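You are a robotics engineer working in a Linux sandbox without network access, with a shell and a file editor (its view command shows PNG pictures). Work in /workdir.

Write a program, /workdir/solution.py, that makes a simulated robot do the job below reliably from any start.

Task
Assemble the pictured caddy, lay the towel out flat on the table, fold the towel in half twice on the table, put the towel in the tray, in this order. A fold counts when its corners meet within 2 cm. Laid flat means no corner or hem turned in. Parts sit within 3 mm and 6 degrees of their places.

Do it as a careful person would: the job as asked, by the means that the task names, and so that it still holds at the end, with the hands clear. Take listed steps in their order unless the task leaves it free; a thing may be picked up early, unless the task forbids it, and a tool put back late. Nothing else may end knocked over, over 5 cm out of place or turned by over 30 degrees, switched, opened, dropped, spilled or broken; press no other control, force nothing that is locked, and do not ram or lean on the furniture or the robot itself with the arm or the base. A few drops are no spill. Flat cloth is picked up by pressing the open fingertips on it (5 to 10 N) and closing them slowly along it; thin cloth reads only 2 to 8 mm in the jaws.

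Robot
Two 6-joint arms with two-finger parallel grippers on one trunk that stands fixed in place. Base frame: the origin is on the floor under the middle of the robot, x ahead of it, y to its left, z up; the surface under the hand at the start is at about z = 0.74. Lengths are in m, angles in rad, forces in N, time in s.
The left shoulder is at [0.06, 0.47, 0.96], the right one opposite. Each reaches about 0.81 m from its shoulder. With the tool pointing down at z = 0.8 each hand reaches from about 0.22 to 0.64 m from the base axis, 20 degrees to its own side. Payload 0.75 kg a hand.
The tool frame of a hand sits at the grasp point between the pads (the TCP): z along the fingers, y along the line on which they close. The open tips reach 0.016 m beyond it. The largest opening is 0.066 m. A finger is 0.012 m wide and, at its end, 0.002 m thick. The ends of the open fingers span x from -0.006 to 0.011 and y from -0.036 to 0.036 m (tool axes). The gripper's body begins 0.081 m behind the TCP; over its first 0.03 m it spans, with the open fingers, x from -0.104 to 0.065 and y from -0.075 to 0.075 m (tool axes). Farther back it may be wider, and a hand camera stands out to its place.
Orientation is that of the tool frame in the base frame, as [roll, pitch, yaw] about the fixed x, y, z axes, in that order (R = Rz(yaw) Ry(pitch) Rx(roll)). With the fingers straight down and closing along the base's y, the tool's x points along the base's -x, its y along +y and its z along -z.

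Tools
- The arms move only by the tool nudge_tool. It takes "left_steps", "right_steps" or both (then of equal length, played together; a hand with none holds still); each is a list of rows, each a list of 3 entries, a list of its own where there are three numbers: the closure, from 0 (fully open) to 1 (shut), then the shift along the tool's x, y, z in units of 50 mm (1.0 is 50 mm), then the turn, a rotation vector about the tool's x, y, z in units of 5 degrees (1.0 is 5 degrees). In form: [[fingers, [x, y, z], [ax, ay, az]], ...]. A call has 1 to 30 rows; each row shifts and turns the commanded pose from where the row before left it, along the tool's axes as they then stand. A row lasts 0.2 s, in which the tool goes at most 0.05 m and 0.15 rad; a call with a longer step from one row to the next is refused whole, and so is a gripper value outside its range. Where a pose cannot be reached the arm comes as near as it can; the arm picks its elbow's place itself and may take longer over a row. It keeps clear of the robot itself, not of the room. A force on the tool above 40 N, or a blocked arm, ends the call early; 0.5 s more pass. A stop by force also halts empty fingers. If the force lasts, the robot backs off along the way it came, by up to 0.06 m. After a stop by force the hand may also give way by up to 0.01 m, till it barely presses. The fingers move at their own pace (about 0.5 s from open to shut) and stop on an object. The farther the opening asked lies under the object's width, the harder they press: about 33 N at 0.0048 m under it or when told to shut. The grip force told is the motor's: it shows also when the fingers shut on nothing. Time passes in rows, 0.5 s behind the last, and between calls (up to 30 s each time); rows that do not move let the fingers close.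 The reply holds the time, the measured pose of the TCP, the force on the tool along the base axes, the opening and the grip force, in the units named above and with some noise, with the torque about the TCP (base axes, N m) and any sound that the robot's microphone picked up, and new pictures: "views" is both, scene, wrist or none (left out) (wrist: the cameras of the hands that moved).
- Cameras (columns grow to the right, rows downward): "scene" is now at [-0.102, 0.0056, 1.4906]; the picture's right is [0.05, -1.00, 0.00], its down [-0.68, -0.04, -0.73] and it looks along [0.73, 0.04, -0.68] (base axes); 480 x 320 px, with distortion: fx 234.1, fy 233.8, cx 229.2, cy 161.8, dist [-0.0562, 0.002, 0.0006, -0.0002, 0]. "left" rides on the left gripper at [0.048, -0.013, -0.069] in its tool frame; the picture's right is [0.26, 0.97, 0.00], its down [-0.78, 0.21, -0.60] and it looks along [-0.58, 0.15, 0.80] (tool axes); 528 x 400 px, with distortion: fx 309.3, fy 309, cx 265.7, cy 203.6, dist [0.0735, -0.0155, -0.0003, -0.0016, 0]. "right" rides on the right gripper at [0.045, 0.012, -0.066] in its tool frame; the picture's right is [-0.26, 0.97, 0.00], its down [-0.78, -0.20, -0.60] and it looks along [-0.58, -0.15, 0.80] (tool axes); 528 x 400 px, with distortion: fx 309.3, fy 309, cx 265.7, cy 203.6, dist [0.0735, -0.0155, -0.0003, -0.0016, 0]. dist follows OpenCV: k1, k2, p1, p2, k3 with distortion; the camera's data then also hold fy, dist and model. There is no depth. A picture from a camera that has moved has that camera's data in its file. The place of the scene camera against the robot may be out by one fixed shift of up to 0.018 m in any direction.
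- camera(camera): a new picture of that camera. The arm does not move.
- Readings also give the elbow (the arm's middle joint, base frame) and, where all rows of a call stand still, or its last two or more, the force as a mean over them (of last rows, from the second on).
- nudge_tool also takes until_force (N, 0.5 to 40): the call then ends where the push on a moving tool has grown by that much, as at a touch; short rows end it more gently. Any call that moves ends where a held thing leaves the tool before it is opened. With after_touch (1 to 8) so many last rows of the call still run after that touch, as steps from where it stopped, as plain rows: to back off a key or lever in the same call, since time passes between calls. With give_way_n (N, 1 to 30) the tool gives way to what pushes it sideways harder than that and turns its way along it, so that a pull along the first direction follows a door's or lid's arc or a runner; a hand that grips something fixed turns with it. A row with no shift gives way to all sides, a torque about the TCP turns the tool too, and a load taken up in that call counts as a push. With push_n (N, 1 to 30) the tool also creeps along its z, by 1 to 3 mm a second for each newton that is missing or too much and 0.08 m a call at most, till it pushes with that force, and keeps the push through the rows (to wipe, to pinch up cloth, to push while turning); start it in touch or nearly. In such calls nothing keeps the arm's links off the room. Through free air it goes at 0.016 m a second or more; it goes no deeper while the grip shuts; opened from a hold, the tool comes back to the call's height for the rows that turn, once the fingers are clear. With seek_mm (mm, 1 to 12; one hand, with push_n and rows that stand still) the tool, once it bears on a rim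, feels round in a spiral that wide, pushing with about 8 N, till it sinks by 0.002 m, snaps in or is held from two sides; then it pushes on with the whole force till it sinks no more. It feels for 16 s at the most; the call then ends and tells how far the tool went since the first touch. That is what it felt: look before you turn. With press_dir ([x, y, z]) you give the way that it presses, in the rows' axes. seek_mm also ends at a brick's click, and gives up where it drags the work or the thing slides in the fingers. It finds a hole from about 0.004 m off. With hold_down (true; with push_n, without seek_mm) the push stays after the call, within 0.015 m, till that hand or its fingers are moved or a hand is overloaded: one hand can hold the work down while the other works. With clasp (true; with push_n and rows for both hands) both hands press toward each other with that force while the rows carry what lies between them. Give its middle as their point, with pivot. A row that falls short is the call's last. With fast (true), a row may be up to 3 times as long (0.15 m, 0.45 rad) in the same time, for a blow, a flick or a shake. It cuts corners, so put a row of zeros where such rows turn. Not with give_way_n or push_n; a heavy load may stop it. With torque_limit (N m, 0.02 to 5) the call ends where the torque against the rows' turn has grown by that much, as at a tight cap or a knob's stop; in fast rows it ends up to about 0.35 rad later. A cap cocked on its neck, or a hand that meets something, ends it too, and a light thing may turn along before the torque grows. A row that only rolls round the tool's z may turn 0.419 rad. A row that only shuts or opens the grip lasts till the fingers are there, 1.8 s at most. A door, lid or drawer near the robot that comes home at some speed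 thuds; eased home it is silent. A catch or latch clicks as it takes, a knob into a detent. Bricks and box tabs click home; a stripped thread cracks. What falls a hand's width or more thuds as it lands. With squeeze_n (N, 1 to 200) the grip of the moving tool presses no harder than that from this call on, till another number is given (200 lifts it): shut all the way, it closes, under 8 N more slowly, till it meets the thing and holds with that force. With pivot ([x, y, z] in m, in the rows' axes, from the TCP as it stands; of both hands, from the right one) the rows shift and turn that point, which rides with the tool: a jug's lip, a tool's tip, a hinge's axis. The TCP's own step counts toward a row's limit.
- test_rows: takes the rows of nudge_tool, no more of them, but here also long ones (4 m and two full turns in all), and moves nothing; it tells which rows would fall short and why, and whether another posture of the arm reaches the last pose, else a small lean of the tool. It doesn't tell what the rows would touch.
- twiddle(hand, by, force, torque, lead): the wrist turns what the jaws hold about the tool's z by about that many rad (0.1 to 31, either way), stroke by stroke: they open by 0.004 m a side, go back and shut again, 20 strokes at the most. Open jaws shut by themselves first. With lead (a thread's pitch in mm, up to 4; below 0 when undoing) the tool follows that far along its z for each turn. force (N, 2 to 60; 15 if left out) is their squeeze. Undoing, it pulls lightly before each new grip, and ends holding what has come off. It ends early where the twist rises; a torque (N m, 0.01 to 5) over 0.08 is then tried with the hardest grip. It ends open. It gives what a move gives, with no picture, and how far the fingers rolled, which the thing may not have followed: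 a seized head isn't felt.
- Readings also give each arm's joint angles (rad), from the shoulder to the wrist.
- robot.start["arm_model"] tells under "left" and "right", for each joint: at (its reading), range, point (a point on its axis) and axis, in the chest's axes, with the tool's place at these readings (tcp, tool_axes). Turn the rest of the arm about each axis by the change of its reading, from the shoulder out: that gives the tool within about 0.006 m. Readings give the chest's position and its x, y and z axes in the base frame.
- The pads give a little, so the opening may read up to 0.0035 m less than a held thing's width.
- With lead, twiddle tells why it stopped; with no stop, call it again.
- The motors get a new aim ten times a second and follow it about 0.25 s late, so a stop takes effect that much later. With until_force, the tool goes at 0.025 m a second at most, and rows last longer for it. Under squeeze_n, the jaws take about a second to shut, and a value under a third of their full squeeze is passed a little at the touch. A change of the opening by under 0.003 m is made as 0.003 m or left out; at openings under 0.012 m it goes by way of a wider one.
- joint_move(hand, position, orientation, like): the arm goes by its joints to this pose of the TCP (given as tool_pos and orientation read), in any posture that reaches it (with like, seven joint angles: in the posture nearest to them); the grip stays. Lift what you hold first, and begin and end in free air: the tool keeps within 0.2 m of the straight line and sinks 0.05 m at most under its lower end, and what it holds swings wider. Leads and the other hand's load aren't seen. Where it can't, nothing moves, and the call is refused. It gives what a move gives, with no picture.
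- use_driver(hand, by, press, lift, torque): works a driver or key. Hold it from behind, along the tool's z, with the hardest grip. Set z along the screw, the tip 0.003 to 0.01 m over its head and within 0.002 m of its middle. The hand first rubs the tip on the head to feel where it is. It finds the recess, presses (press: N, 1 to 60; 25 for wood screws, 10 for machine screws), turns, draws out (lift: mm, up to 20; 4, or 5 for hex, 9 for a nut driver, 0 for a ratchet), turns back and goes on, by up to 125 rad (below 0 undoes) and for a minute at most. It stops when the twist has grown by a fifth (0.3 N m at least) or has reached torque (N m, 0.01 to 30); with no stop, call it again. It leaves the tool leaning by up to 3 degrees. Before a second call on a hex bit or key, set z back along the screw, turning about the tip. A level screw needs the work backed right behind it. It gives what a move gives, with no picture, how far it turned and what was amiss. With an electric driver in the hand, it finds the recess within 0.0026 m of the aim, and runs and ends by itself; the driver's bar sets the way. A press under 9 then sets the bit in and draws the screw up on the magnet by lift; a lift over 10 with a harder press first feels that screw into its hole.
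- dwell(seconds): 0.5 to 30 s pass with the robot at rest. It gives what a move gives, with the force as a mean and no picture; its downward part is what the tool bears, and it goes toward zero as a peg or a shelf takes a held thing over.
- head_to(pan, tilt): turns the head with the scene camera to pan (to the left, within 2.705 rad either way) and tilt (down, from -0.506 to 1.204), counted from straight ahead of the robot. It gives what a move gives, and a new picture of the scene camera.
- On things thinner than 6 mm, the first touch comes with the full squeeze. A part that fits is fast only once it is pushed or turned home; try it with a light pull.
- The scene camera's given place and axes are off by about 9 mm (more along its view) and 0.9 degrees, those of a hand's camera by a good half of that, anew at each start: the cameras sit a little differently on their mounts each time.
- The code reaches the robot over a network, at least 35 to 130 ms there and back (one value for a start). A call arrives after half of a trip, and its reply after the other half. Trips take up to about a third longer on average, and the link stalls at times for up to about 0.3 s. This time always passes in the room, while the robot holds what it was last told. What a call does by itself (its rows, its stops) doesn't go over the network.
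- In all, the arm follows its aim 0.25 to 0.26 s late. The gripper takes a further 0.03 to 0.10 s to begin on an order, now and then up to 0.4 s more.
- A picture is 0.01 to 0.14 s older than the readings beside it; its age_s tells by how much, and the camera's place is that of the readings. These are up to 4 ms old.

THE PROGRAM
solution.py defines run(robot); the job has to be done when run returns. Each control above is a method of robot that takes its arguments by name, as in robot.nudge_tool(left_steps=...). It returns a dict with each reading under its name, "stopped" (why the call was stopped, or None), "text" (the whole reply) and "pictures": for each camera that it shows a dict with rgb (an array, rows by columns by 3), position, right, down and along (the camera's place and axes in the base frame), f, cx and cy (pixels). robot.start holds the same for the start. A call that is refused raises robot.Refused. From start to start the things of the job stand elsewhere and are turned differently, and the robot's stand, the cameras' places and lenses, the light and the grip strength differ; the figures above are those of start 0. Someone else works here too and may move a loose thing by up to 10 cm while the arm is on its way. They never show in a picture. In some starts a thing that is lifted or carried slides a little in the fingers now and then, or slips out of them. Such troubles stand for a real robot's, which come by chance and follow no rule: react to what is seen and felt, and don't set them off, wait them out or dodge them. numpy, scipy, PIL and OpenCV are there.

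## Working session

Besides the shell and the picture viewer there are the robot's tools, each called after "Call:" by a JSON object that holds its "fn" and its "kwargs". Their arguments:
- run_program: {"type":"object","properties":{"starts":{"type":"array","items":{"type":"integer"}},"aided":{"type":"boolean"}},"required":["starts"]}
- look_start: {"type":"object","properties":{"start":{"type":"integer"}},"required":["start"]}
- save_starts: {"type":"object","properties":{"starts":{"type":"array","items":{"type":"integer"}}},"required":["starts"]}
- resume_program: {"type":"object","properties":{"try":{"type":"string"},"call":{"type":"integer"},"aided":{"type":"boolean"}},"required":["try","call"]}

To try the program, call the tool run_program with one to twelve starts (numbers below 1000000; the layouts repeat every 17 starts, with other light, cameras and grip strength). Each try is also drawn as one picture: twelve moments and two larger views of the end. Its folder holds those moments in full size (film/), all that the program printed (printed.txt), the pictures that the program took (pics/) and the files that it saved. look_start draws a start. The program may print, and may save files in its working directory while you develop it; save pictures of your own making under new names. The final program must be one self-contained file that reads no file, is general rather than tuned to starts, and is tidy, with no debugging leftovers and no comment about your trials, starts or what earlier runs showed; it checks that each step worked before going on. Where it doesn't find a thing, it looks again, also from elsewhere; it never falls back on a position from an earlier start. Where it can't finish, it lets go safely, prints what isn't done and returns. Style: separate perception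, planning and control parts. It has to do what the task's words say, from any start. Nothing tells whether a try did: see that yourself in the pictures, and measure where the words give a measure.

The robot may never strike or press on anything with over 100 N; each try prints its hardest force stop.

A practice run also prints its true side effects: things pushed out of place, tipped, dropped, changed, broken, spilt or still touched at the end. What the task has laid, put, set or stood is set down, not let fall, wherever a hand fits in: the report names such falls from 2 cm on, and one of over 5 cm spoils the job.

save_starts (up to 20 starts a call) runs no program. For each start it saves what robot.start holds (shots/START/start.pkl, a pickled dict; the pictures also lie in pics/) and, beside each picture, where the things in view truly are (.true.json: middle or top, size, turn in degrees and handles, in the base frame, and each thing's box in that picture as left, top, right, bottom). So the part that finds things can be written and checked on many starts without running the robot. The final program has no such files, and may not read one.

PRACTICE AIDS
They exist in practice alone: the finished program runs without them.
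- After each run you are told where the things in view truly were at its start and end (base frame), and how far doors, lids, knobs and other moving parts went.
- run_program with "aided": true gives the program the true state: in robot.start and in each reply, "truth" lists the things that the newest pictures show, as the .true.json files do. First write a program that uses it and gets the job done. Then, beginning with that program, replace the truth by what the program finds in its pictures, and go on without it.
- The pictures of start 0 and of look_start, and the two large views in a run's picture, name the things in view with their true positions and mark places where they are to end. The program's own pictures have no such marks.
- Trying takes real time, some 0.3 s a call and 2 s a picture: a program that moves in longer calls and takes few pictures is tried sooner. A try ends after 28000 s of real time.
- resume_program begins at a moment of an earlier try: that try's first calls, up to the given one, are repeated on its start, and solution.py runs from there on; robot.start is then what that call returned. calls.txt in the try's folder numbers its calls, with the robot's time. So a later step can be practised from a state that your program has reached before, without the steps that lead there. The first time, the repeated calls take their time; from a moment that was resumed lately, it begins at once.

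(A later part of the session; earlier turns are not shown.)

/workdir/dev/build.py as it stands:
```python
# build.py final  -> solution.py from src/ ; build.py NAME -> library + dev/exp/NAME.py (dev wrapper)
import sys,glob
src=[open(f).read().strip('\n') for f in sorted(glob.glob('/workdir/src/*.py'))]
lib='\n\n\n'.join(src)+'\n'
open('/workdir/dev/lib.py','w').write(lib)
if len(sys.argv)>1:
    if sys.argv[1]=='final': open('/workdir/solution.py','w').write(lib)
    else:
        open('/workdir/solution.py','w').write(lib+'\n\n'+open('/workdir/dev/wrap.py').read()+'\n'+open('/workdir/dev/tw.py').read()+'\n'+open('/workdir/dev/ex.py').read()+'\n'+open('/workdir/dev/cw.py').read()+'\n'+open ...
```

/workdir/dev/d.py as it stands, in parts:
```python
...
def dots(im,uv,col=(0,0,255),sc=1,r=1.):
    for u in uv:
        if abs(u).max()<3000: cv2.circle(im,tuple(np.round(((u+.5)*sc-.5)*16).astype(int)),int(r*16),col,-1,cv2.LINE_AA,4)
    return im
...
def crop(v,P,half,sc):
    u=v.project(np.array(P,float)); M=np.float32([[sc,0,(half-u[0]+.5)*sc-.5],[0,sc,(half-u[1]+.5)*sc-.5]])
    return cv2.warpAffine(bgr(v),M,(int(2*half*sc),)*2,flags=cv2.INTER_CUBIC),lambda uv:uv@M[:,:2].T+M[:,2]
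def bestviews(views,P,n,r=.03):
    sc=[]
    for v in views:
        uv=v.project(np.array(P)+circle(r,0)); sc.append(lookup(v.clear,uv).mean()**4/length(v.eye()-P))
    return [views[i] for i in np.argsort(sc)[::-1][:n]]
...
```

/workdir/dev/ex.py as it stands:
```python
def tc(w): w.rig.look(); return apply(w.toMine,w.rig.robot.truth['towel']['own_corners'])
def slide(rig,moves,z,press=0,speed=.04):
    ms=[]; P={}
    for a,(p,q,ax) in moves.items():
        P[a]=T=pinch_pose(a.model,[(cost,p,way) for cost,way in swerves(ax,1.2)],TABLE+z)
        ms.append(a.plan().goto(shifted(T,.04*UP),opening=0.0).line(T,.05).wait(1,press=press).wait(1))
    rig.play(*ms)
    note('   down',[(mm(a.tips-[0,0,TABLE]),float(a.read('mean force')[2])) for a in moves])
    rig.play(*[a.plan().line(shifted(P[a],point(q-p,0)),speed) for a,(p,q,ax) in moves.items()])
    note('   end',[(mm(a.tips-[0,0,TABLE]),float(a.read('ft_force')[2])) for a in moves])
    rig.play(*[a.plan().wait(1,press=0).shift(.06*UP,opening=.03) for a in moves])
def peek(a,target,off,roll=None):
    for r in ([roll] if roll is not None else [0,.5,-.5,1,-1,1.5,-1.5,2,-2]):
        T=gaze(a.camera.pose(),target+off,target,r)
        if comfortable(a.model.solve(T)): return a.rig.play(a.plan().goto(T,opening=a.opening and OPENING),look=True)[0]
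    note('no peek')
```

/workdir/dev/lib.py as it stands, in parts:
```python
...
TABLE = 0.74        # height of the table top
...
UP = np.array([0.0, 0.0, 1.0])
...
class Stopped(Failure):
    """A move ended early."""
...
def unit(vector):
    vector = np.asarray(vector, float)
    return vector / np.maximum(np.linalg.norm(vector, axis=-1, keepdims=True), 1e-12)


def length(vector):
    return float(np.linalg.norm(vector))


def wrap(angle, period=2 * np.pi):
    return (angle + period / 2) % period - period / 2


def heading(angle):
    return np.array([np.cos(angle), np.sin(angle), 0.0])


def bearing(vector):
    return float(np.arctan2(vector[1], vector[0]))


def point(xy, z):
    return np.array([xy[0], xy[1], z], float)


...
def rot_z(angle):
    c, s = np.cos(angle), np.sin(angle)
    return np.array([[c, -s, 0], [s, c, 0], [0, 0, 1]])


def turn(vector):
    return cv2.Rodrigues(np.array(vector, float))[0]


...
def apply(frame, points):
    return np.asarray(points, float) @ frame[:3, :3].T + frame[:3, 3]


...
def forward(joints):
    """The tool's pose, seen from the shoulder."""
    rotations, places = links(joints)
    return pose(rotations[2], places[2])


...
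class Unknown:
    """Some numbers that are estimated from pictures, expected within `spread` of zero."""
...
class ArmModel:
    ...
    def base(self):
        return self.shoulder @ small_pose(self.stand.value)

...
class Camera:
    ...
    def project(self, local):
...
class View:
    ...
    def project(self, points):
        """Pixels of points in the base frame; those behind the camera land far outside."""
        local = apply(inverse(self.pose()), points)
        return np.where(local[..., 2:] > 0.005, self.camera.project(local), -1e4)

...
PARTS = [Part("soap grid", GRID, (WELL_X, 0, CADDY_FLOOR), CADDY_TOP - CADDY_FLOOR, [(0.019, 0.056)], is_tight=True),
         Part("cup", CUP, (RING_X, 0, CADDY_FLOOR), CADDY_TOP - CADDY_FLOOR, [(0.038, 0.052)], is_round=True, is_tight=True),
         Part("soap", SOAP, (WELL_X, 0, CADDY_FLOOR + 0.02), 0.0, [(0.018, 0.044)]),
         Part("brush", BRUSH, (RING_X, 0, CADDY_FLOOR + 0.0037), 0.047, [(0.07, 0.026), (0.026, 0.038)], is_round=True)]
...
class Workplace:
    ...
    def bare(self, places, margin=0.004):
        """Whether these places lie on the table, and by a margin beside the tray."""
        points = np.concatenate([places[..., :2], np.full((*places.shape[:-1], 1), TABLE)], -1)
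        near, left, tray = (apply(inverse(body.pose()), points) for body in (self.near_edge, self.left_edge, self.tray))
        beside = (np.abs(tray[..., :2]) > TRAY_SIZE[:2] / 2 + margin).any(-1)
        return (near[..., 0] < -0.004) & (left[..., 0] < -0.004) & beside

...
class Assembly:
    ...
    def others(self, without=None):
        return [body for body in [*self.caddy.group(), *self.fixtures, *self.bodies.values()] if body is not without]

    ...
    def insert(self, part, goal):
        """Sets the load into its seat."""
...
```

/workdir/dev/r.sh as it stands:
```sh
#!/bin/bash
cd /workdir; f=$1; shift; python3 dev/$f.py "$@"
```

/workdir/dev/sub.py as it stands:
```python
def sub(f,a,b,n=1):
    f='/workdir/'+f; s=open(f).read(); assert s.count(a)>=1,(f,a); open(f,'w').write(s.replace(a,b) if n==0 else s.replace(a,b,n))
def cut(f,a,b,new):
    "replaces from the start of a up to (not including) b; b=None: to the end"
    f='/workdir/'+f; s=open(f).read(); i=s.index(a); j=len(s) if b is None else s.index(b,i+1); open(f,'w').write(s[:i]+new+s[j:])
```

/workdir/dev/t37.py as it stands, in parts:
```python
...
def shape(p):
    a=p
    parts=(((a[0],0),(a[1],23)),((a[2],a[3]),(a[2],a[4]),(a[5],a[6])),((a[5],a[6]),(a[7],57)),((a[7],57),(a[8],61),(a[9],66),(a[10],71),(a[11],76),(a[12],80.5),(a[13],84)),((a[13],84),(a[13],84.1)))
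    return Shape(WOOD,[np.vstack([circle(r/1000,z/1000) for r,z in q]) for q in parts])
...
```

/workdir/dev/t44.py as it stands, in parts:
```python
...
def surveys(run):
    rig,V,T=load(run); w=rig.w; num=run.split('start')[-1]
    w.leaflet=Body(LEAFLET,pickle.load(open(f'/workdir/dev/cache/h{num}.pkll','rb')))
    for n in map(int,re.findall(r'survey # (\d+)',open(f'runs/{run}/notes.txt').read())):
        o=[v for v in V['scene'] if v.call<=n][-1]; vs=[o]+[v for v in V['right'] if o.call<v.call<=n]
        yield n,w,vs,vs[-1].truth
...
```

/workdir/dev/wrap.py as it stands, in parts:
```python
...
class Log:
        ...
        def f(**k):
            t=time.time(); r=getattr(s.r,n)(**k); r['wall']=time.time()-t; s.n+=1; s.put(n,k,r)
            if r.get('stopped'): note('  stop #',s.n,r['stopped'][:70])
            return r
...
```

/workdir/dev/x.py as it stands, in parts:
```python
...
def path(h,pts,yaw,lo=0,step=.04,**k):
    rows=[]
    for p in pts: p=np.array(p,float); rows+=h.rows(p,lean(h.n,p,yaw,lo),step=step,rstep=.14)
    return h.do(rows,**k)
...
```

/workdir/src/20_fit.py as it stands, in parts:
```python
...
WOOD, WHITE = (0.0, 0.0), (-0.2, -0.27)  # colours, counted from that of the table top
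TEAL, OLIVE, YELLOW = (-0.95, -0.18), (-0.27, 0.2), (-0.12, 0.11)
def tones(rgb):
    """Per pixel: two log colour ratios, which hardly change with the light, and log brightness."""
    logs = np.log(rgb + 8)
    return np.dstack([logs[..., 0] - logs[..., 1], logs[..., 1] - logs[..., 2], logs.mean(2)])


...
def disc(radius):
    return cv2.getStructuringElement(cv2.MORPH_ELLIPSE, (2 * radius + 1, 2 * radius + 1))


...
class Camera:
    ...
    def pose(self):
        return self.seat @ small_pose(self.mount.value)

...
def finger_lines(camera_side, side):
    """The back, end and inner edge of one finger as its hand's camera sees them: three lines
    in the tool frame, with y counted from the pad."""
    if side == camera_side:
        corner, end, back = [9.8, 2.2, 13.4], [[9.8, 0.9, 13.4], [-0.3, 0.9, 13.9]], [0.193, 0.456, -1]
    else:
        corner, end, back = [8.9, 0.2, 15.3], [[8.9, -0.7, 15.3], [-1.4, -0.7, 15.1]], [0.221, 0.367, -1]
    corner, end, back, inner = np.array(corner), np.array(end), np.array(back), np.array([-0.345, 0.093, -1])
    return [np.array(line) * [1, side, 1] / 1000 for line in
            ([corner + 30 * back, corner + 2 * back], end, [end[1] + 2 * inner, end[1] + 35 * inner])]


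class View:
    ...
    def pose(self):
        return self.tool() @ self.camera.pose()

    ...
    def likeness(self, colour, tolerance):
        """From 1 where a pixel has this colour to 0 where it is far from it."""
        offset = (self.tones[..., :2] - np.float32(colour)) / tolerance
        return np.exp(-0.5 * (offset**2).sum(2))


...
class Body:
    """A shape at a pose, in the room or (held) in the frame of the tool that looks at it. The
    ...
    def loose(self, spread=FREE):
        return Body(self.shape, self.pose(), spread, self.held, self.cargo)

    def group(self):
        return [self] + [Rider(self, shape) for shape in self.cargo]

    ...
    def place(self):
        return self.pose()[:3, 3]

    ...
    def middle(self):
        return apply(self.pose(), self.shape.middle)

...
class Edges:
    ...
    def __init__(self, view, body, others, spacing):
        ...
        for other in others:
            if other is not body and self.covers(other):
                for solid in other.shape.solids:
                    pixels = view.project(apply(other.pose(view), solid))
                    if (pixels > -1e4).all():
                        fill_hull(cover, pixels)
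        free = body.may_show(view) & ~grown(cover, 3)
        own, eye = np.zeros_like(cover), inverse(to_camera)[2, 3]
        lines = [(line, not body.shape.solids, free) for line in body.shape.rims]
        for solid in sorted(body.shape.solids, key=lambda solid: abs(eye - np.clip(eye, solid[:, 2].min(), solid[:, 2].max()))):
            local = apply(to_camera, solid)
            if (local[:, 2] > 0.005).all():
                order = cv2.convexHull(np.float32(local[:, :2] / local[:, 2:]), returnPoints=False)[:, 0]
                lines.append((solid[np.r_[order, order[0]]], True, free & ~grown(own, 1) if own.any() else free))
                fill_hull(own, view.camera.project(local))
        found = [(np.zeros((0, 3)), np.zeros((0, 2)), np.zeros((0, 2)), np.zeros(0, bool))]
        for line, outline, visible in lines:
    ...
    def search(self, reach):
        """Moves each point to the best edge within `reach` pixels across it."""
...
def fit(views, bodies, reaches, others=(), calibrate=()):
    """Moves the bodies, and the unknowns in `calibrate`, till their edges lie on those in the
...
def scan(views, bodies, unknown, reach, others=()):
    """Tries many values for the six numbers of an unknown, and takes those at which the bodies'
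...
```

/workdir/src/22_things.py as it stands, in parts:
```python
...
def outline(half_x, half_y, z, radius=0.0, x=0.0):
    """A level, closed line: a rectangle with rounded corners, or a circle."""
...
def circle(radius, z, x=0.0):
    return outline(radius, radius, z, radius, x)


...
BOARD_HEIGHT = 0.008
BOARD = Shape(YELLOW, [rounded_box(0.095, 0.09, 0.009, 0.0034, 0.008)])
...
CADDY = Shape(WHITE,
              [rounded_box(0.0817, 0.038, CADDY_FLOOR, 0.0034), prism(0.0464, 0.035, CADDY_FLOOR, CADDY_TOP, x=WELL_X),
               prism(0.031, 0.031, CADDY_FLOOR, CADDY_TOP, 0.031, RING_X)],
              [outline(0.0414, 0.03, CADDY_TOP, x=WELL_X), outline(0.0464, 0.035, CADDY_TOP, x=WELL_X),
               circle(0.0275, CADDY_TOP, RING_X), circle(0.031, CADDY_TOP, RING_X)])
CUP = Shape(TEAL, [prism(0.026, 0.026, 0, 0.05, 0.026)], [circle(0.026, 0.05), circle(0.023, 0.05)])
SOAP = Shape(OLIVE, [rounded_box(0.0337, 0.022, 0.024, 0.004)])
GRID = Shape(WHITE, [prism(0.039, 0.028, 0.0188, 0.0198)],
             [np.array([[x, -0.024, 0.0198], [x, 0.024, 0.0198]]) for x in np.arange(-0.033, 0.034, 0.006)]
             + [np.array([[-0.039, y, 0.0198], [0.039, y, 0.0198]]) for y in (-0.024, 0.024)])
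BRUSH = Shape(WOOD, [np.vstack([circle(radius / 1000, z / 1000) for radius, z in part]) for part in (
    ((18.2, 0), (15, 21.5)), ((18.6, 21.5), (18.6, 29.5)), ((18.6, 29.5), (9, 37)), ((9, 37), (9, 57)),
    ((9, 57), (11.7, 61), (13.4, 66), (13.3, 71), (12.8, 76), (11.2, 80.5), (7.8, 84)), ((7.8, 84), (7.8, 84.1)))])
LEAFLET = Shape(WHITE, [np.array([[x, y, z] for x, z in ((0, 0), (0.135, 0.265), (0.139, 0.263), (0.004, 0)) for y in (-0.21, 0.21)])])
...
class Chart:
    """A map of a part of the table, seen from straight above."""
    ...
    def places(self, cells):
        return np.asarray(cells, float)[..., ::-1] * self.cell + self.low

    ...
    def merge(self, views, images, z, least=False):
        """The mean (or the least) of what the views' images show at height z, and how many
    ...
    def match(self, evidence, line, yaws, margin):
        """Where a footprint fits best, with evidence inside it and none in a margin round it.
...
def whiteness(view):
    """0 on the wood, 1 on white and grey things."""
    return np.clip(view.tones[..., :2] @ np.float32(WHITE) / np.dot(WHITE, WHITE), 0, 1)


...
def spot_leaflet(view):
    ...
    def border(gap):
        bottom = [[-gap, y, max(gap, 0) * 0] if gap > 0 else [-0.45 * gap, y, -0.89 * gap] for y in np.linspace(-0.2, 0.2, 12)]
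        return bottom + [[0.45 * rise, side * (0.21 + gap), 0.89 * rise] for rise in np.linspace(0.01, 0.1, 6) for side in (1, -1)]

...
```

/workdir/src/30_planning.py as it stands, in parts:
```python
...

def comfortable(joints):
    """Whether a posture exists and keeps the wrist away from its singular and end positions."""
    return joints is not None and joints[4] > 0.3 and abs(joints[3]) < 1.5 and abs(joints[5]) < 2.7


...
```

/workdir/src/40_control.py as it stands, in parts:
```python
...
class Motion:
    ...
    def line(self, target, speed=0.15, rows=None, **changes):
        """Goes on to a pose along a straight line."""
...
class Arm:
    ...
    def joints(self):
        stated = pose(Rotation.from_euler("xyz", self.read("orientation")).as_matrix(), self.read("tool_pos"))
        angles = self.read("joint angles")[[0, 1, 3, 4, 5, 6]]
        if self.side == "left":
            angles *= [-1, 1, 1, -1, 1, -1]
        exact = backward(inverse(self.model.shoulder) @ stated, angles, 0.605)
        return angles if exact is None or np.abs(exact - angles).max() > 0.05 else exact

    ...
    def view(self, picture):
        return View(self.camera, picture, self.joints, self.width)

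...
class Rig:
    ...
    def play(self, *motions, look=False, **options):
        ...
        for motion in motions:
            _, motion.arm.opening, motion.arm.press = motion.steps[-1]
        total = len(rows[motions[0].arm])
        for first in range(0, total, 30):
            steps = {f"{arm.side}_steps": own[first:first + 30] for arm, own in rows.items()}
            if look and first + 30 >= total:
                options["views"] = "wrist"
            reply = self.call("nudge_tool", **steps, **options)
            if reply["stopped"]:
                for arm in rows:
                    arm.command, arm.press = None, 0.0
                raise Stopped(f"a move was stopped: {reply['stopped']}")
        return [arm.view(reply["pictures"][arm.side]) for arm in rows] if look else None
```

```bash
cd /workdir
cat > /tmp/e.py <<'E'
import sys; sys.path.insert(0,'/workdir/dev')
from sub import *
sub('src/20_fit.py','[9.8, 2.2, 13.4], [[9.8, 0.9, 13.4], [-0.3, 0.9, 13.9]]','[9.8, 1.2, 13.4], [[9.8, -0.1, 13.4], [-0.3, -0.1, 13.9]]')
sub('src/20_fit.py','[8.9, 0.2, 15.3], [[8.9, -0.7, 15.3], [-1.4, -0.7, 15.1]]','[8.9, 1.2, 15.3], [[8.9, 0.3, 15.3], [-1.4, 0.3, 15.1]]')
sub('src/20_fit.py','for line in body.shape.rims]','for line in body.shape.rims if not body.shape.solids or eye > line[0, 2]]')
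sub('src/22_things.py','((9, 57), (11.7, 61), (13.4, 66), (13.3, 71), (12.8, 76), (11.2, 80.5), (7.8, 84)), ((7.8, 84), (7.8, 84.1)))])',
 '((9, 57), (11.9, 61), (13.6, 66), (13.5, 71), (13, 76), (11.4, 80.5), (7.9, 84)), ((7.9, 84), (7.9, 84.1)))])')
sub('src/22_things.py','[[-gap, y, max(gap, 0) * 0] if gap','[[-gap, y, 0] if gap')
sub('src/30_planning.py','''def comfortable(joints):
    """Whether a posture exists and keeps the wrist away from its singular and end positions."""
    return joints is not None and joints[4] > 0.3 and abs(joints[3]) < 1.5 and abs(joints[5]) < 2.7
''','''def clear_of_stand(joints):
    """Whether the fingers and the gripper keep their distance from the plate and the post under the shoulder."""
    x, y, z = apply(forward(joints), [[0, 0, -0.01], [-0.02, 0, -0.125]]).T
    plate = np.hypot(np.maximum(x - 0.067, 0), np.maximum(z + 0.177, 0))
    post = np.hypot(np.maximum(np.hypot(x, y) - 0.04, 0), np.maximum(z + 0.08, 0))
    return (np.minimum(plate, post) > [0.122, 0.157]).all()


def comfortable(joints):
    """Whether a posture exists and keeps the wrist away from its singular and end positions."""
    return (joints is not None and joints[4] > 0.3 and abs(joints[3]) < 1.5 and abs(joints[5]) < 2.7
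            and (joints[2] < 1.7 or clear_of_stand(joints)))
''')
sub('src/40_control.py','''            if reply["stopped"]:
                for arm in rows:
                    arm.command, arm.press = None, 0.0
                raise Stopped(f"a move was stopped: {reply['stopped']}")''','''            if reply["stopped"] or "out of reach" in reply["text"]:
                for arm in rows:
                    arm.command, arm.press = None, 0.0
                raise Stopped(f"a move ended early: {reply['stopped'] or 'it fell short'}")''')
E
python3 /tmp/e.py
cat > src/23_parts.py <<'E'
# ======================================================================================
# Perception: the parts of the caddy
# ======================================================================================

def inside_footprint(body, places, margin):
    """Whether places on the table lie under a body, or within a margin of it."""
    corners = np.float32(apply(body.pose(), body.shape.points)[:, :2])
    hull = cv2.convexHull(corners)[:, 0]
    sides = unit(np.roll(hull, -1, 0) - hull)
    normals = np.c_[sides[:, 1], -sides[:, 0]]
    return (places[..., :2] @ normals.T - (hull * normals).sum(1)).max(-1) < margin


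def filled(points):
    """The points of a shape, and those under them on its base."""
    return np.vstack([points, points * [1, 1, 0]])


def lying(shape, place, rotation, level, anchor=None):
    """The pose in which a shape has its middle, or another point, over a place and its lowest point on a level."""
    anchor = shape.middle if anchor is None else anchor
    points = filled(shape.points) - anchor
    return pose(rotation, point(place, level - (points @ rotation.T)[:, 2].min()) - rotation @ anchor)


def clarity(views, body, others):
    """How well the edges of a body and its cargo stand out in the views."""
    return scan(views, body.group(), Unknown(*np.zeros(6)), 10, others)


def refine(views, guess, others, reach=20, spread=Body.FREE):
    """The body round a guess whose edges fit those in the views. Since edges are easily taken for
    their neighbours, a fit far from the guess has to be clearly better than a near one."""
    fits = []
    for width in np.multiply.outer((0.3, 1.0), spread):
        body = guess.loose(width)
        scan(views, body.group(), body.error, reach, others)
        fits.append(body := body.loose(width))
        fit(views, body.group(), [3, 2, 2], others)
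        body.clarity = clarity(views, body, others)
    near, far = fits
    return far if far.clarity > 1.12 * near.clarity else near


def bristliness(view):
    """1 where a picture shows small patches that are much darker than the wood round them."""
    light, wood = view.tones[..., 2], np.float32((view.likeness(WOOD, 0.06) > 0.5) & view.clear)
    level = cv2.blur(light * wood, (81, 81)) / np.maximum(cv2.blur(wood, (81, 81)), 0.01)
    dark = np.minimum(cv2.morphologyEx(light, cv2.MORPH_CLOSE, disc(9)), level) - light
    return np.clip(dark / 0.25 - 0.6, 0, 1) * (view.tones[..., 1] > -0.1)


def coloured(colour, tolerance):
    return lambda view: view.likeness(colour, tolerance) > 0.35


# How a thing stands out: an image that is 1 on a patch of it, the outline of that patch, its
# height over the table and its middle on the thing; and the tilts at which the thing may rest,
# each with the number of directions in which to try it.
Mark = collections.namedtuple("Mark", "image line height middle tilts")
BLOCK_TILTS = ((0, 1), (0.2, 4), (0.4, 4))
MARKS = {BOARD: Mark(coloured(YELLOW, 0.07), outline(0.095, 0.09, 0), BOARD_HEIGHT, None, ()),
         CADDY: Mark(lambda view: np.maximum(whiteness(view), view.likeness(OLIVE, 0.07)), outline(0.082, 0.038, 0), 0.018, None, ()),
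         CUP: Mark(coloured(TEAL, 0.42), circle(0.026, 0), 0.045, CUP.middle, ((0, 1), (0.27, 8), (np.pi / 2, 12), (np.pi, 1))),
         SOAP: Mark(coloured(OLIVE, 0.085), outline(0.034, 0.022, 0), 0.027, SOAP.middle, BLOCK_TILTS),
         GRID: Mark(whiteness, outline(0.04, 0.028, 0), 0.027, GRID.middle, BLOCK_TILTS),
         BRUSH: Mark(bristliness, circle(0.017, 0), 0.019, 0.007 * UP, ((0, 1), (1.1, 16), (1.4, 16), (1.68, 24)))}


class PartFinder:
    """Finds the caddy and its parts in views of the table, within an extent round a middle. What
    is known or has been found is left out of the search."""

    def __init__(self, views, known, bare, middle, extent):
        self.views, self.others = views, list(known)
        self.chart = Chart(middle[:2] - extent, middle[:2] + extent, 0.003)
        self.bare = bare(self.chart.xy)

    def spot(self, shape):
        """The place and yaw of a thing's mark. The cup and the soap show also on the caddy."""
        mark, free = MARKS[shape], self.bare.copy()
        for body in self.others:
            if body.shape is LEAFLET or body.shape is not BOARD and shape not in (CUP, SOAP):
                free &= ~inside_footprint(body, self.chart.xy, 0.005 * (body.shape is not LEAFLET))
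        share, count = self.chart.merge(self.views, [mark.image(view) for view in self.views], TABLE + mark.height)
        yaws = [0.0] if shape in (CUP, BRUSH) else np.radians(np.arange(0, 180, 4))
        return self.chart.match(share * free * count / (count + 0.5), mark.line, yaws, 0.013)[1:]

    def best(self, guesses, spread, sure=()):
        """The body that fits best, from the most promising guesses and those that are sure to be tried."""
        guesses = sorted(guesses, key=lambda guess: -scan(self.views, guess.group(), guess.error, 24, self.others))[:4]
        body = max((refine(self.views, guess, self.others, 10, spread) for guess in [*guesses, *sure]), key=lambda body: body.clarity)
        self.others += body.group()
        return body

    def board(self):
        xy, yaw = self.spot(BOARD)
        return Body(BOARD, pose(rot_z(yaw), point(xy, TABLE)))

    def caddy(self, before=None):
        """If the caddy was seen before, it still has that cargo, and its ring points the same way."""
        xy, yaw = self.spot(CADDY)
        spread = (1e-5, 1e-5, 0.04, 0.004, 0.004, 1e-6)
        yaws, cargo = ([before.yaw + wrap(yaw - before.yaw, np.pi)], before.cargo) if before else ([yaw, yaw + np.pi], {})
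        guesses = [Body(CADDY, pose(rot_z(yaw), point(xy, TABLE)), spread, cargo=cargo) for yaw in yaws]
        return self.best(guesses, spread, [before] if before else [])

    def part(self, shape, hints=()):
        """A part, which lies by its mark, at one of the hinted poses or under it."""
        mark, guesses = MARKS[shape], []
        spread = (0.06, 0.06, 0.1, 0.006, 0.006, 0.004)
        for xy, yaw in [self.spot(shape)] + [(apply(hint, mark.middle)[:2], bearing(hint[:3, 0])) for hint in hints]:
            on_caddy = any(body.shape is CADDY and inside_footprint(body, xy, 0.01) for body in self.others)
            for level in TABLE + np.array([0.004, 0.014, 0.024][:3 if on_caddy else 1]):
                for tilt, count in mark.tilts:
                    for way in yaw + 2 * np.pi * np.arange(count) / count:
                        rotation = turn(tilt * heading(way)) @ rot_z(yaw)
                        guesses.append(Body(shape, lying(shape, xy, rotation, level, mark.middle), spread))
        return self.best(guesses, Body.FREE, [Body(shape, hint) for hint in hints])
E
cat > dev/t45.py <<'E'
from t44 import *
NM={CADDY:'sink caddy',CUP:'brush cup',SOAP:'olive soap',GRID:'soap grid',BRUSH:'pot brush'}
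def cmp(w,b,t):
    mid=b.shape.middle*[1,1,0]+[0,0,.01] if b.shape is GRID else b.shape.middle
    d=(apply(b.pose(),mid)-apply(w.toMine,t['centre']))*1000; y=np.degrees(wrap(b.yaw-np.radians(t['yaw']),2*np.pi if b.shape is CADDY else np.pi))
    tl=np.degrees(np.arccos(min(1,b.pose()[2,2]))); bad=np.abs(d).max()>4.5 or abs(tl-t['tilt'])>7 or b.shape in (CADDY,GRID,SOAP) and abs(y)>4
    return '%s %.2f'%(t['name'].split()[-1][:4],b.clarity)+(' BAD %s t%.0f/%d y%.0f'%(d.round().astype(int).tolist(),tl,t['tilt'],y) if bad else '')
if __name__=='__main__':
  cv2.setNumThreads(1)
  for a in sys.argv[1:]:
    run,ns=a.split(':')
    for n,w,vs,T in surveys(run):
        if str(n) not in ns.split(','): continue
        t0=time.time(); f=PartFinder(vs,[w.tray,w.leaflet],w.bare,np.array([.52,w.tray.place[1]-.28]),.34); f.others.append(f.board()); c=f.caddy(); out=[cmp(w,c,T['sink caddy'])]
        for s in (CUP,SOAP,GRID,BRUSH):
            t=T[NM[s]]; hints=[c.pose()@p.seat for p in PARTS if p.shape is s and length(np.array(t['centre'])-T['sink caddy']['centre'])<.075]
            out.append(cmp(w,f.part(s,hints),t))
        print(run,n,' | '.join(out),round(time.time()-t0))
E
python3 dev/build.py final; (dev/r.sh t45 035_start0:11,50,60,70 035_start7:11,91 035_start9:11,84,162,172 > /tmp/o1 2>&1 &  dev/r.sh t45 035_start2:11,61,89,117,278,299,317 035_start11:11,99 035_start3:11 >/tmp/o2 2>&1; wait); cat /tmp/o1 /tmp/o2
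```

```text
035_start0 11 cadd 0.20 | cup 0.18 | soap 0.27 BAD [1, 1, -3] t7/0 y-0 | grid 0.08 BAD [407, 4, 2] t13/0 y-23 | brus 0.13 16
035_start0 50 cadd 0.17 | cup 0.19 | soap 0.24 | grid 0.13 BAD [457, -23, -11] t37/12 y56 | brus 0.14 21
035_start0 60 cadd 0.17 | cup 0.19 | soap 0.27 | grid 0.10 BAD [469, -9, 4] t23/12 y84 | brus 0.12 21
035_start0 70 cadd 0.17 | cup 0.18 | soap 0.24 BAD [1, 1, -2] t8/0 y0 | grid 0.12 BAD [463, -10, -14] t37/12 y62 | brus 0.14 21
035_start7 11 cadd 0.20 | cup 0.20 | soap 0.29 | grid 0.18 | brus 0.23 21
035_start7 91 cadd 0.10 | cup 0.12 BAD [1, -5, -5] t87/0 y-58 | soap 0.23 | grid 0.10 | brus 0.12 44
035_start9 11 cadd 0.22 | cup 0.21 | soap 0.29 | grid 0.16 | brus 0.13 22
035_start9 84 cadd 0.10 | cup 0.17 | soap 0.23 | grid 0.10 | brus 0.11 28
035_start9 162 cadd 0.11 | cup 0.18 | soap 0.23 | grid 0.11 | brus 0.02 BAD [41, 10, 17] t78/96 y-65 29
035_start9 172 cadd 0.09 | cup 0.17 | soap 0.23 | grid 0.17 BAD [331, 280, -8] t36/0 y20 | brus 0.14 28
035_start2 11 cadd 0.19 | cup 0.19 | soap 0.27 BAD [1, 1, -4] t10/0 y1 | grid 0.14 | brus 0.16 19
035_start2 61 cadd 0.15 | cup 0.21 | soap 0.26 BAD [1, 1, -3] t9/0 y1 | grid 0.11 | brus 0.16 23
035_start2 89 cadd 0.17 | cup 0.22 | soap 0.25 BAD [1, 1, -4] t8/0 y1 | grid 0.17 | brus 0.15 23
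035_start2 117 cadd 0.16 | cup 0.21 | soap 0.26 BAD [0, 1, -3] t10/0 y-0 | grid 0.11 | brus 0.16 23
035_start2 278 cadd 0.10 | cup 0.18 | soap 0.20 | grid 0.15 BAD [1, -5, -2] t6/0 y-1 | brus 0.15 31
035_start2 299 cadd 0.10 | cup 0.18 | soap 0.23 | grid 0.11 BAD [-7, 0, 5] t7/0 y-1 | brus 0.15 28
035_start2 317 cadd 0.09 | cup 0.18 | soap 0.20 | grid 0.13 BAD [1, -5, -4] t9/0 y-0 | brus 0.04 BAD [13, 27, -1] t92/100 y-52 33
035_start11 11 cadd 0.22 | cup 0.20 | soap 0.31 | grid 0.13 | brus 0.12 BAD [3, -2, -6] t97/96 y23 19
035_start11 99 cadd 0.11 | cup 0.17 | soap 0.24 | grid 0.20 BAD [319, 281, -7] t37/0 y28 | brus 0.13 29
035_start3 11 cadd 0.21 | cup 0.20 | soap 0.26 | grid 0.18 | brus 0.18 22
```

```bash
cd /workdir; cat > /tmp/e.py <<'E'
import sys; sys.path.insert(0,'/workdir/dev')
from sub import *
sub('src/23_parts.py','''            if body.shape is LEAFLET or body.shape is not BOARD and shape not in (CUP, SOAP):
                free &= ~inside_footprint(body, self.chart.xy, 0.005 * (body.shape is not LEAFLET))
''','''            if body.shape is LEAFLET:
                behind, aside = np.moveaxis((self.chart.xy - body.place[:2]) @ body.pose()[:2, :2], -1, 0)
                free &= (behind < -0.005) | (np.abs(aside) > 0.22 + 0.6 * behind)
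            elif body.shape is not BOARD and shape not in (CUP, SOAP):
                free &= ~inside_footprint(body, self.chart.xy, 0.005)
''')
sub('src/23_parts.py','''        body = max((refine(self.views, guess, self.others, 10, spread) for guess in [*guesses, *sure]), key=lambda body: body.clarity)
''','''        bodies = [refine(self.views, guess, self.others, 10, spread) for guess in [*guesses, *sure]]
        body = max(bodies, key=lambda body: body.clarity * (1.2 if body.pose()[2, 2] > 0.997 else 1.0))
''')
sub('src/23_parts.py','''from the most promising guesses and those that are sure to be tried."""
        guesses = sorted(guesses, key=lambda guess: -scan(self.views, guess.group(), guess.error, 24, self.others))[:4]
''','''from the most promising guesses and those that are sure to be tried.
        Most things stand level."""
        scores = [scan(self.views, guess.group(), guess.error, 24, self.others) for guess in guesses]
        guesses = [guesses[i] for i in {0, *np.argsort(scores)[-4:]}]
''')
E
python3 /tmp/e.py; python3 dev/build.py final; cat > dev/t46.py <<'E'
from t45 import *
ims=[]
for a in sys.argv[1:]:
    run,N=a.split(':')
    n,w,vs,T=[s for s in surveys(run) if s[0]==int(N)][0]
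    f=PartFinder(vs,[w.tray,w.leaflet],w.bare,np.array([.52,w.tray.place[1]-.28]),.34); f.others.append(f.board()); f.caddy()
    P=apply(w.toMine,T['pot brush']['centre']); xy=f.spot(BRUSH)[0]; print(xy,P,T['pot brush']); b=f.part(BRUSH); print(cmp(w,b,T['pot brush']))
    for v in bestviews(vs[1:],P,4):
        im,m=crop(v,P,80,2); dots(im,m(v.project(apply(b.pose(),BRUSH.points[::6]))),r=.7); dots(im,m(v.project(point(xy,TABLE+.019)[None])),(255,0,0),r=3); ims.append(im)
cv2.imwrite('view/a.png',np.vstack([np.hstack(ims[i:i+4]) for i in range(0,len(ims),4)]))
E
dev/r.sh t46 035_start9:162 035_start2:317
```

```text
[ 0.51  -0.559] [ 0.508 -0.585  0.756] {'name': 'pot brush', 'centre': [0.506, -0.587, 0.756], 'size': [0.038, 0.038, 0.084], 'yaw': -70.0, 'tilt': 96, 'foot_top_z': [0.725, 0.788]}
brus 0.02 BAD [4, 25, 26] t3/96 y68
[ 0.54  -0.579] [ 0.559 -0.59   0.759] {'name': 'pot brush', 'centre': [0.56, -0.59, 0.759], 'size': [0.038, 0.038, 0.084], 'yaw': -172.0, 'tilt': 100, 'foot_top_z': [0.725, 0.793]}
brus 0.04 BAD [13, 27, -1] t92/100 y-52
```

View /workdir/view/a.png

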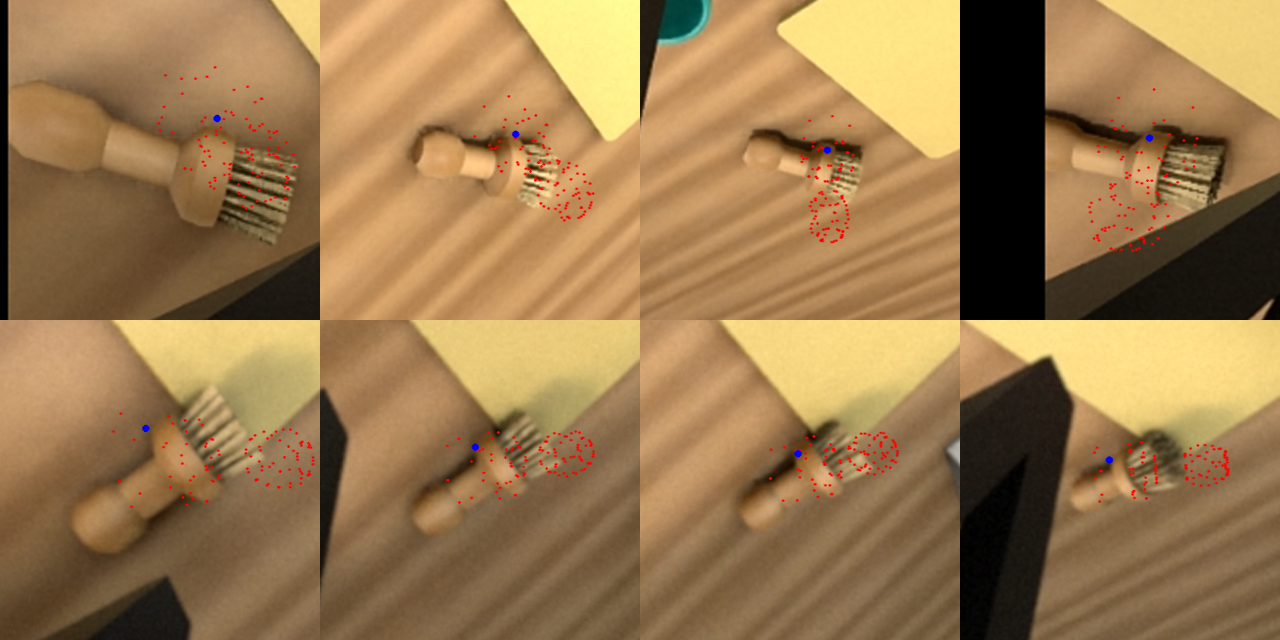

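```bash
cd /workdir; cat > /tmp/e.py <<'E'
import sys; sys.path.insert(0,'/workdir/dev')
from sub import *
sub('src/23_parts.py','''    """1 where a picture shows small patches that are much darker than the wood round them."""''','''    """High where a picture shows small patches that are much darker than the wood round them,
    and higher where fine light and dark streaks alternate."""''')
sub('src/23_parts.py','''    return np.clip(dark / 0.25 - 0.6, 0, 1) * (view.tones[..., 1] > -0.1)''','''    streaks = np.minimum(*(cv2.blur(cv2.morphologyEx(light, hat, disc(3)), (7, 7)) for hat in (cv2.MORPH_TOPHAT, cv2.MORPH_BLACKHAT)))
    return (np.clip(dark / 0.25 - 0.6, 0, 1) + 2 * np.clip(streaks / 0.04 - 0.7, 0, 1)) * (view.tones[..., 1] > -0.1)''')
E
python3 /tmp/e.py; python3 dev/build.py final;  (dev/r.sh t45 035_start0:11,50,60,70 035_start7:11,91 035_start9:11,84,162,172 > /tmp/o1 2>&1 &  dev/r.sh t45 035_start2:11,61,89,117,278,299,317 035_start11:11,99 035_start3:11 >/tmp/o2 2>&1; wait); cat /tmp/o1 /tmp/o2
```

```text
035_start0 11 cadd 0.20 | cup 0.19 | soap 0.27 | grid 0.17 | brus 0.12 19
035_start0 50 cadd 0.17 | cup 0.19 | soap 0.24 | grid 0.06 BAD [-62, 18, 15] t3/12 y78 | brus 0.14 22
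035_start0 60 cadd 0.17 | cup 0.19 | soap 0.27 | grid 0.06 BAD [-63, 17, -17] t2/12 y78 | brus 0.12 23
035_start0 70 cadd 0.17 | cup 0.18 | soap 0.24 | grid 0.06 BAD [-61, 18, 15] t8/12 y77 | brus 0.14 25
035_start7 11 cadd 0.20 | cup 0.20 | soap 0.29 | grid 0.18 | brus 0.23 21
035_start7 91 cadd 0.10 | cup 0.11 | soap 0.23 | grid 0.10 | brus 0.12 40
035_start9 11 cadd 0.22 | cup 0.21 | soap 0.29 | grid 0.16 | brus 0.13 24
035_start9 84 cadd 0.10 | cup 0.17 | soap 0.23 | grid 0.19 BAD [326, 289, -6] t36/0 y7 | brus 0.11 30
035_start9 162 cadd 0.11 | cup 0.18 | soap 0.23 | grid 0.11 | brus 0.16 30
035_start9 172 cadd 0.09 | cup 0.17 | soap 0.23 | grid 0.18 BAD [325, 285, -4] t36/0 y8 | brus 0.14 29
035_start2 11 cadd 0.19 | cup 0.19 | soap 0.24 | grid 0.13 | brus 0.16 20
035_start2 61 cadd 0.15 | cup 0.21 | soap 0.23 | grid 0.11 | brus 0.16 24
035_start2 89 cadd 0.17 | cup 0.22 | soap 0.23 | grid 0.17 | brus 0.15 26
035_start2 117 cadd 0.16 | cup 0.21 | soap 0.23 | grid 0.11 | brus 0.16 26
035_start2 278 cadd 0.10 | cup 0.16 BAD [1, -1, -1] t3/180 y31 | soap 0.20 | grid 0.15 BAD [1, -5, -2] t6/0 y-1 | brus 0.14 32
035_start2 299 cadd 0.10 | cup 0.16 BAD [1, -1, -2] t4/180 y26 | soap 0.23 | grid 0.11 BAD [0, -1, 1] t20/0 y-0 | brus 0.16 30
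035_start2 317 cadd 0.09 | cup 0.17 BAD [1, -1, -1] t3/180 y-36 | soap 0.20 | grid 0.11 | brus 0.17 34
035_start11 11 cadd 0.22 | cup 0.20 | soap 0.31 | grid 0.13 | brus 0.12 BAD [3, -2, -5] t96/96 y16 23
035_start11 99 cadd 0.11 | cup 0.17 | soap 0.24 | grid 0.20 BAD [312, 279, -2] t38/0 y31 | brus 0.14 31
035_start3 11 cadd 0.21 | cup 0.20 | soap 0.26 | grid 0.18 | brus 0.18 19
```

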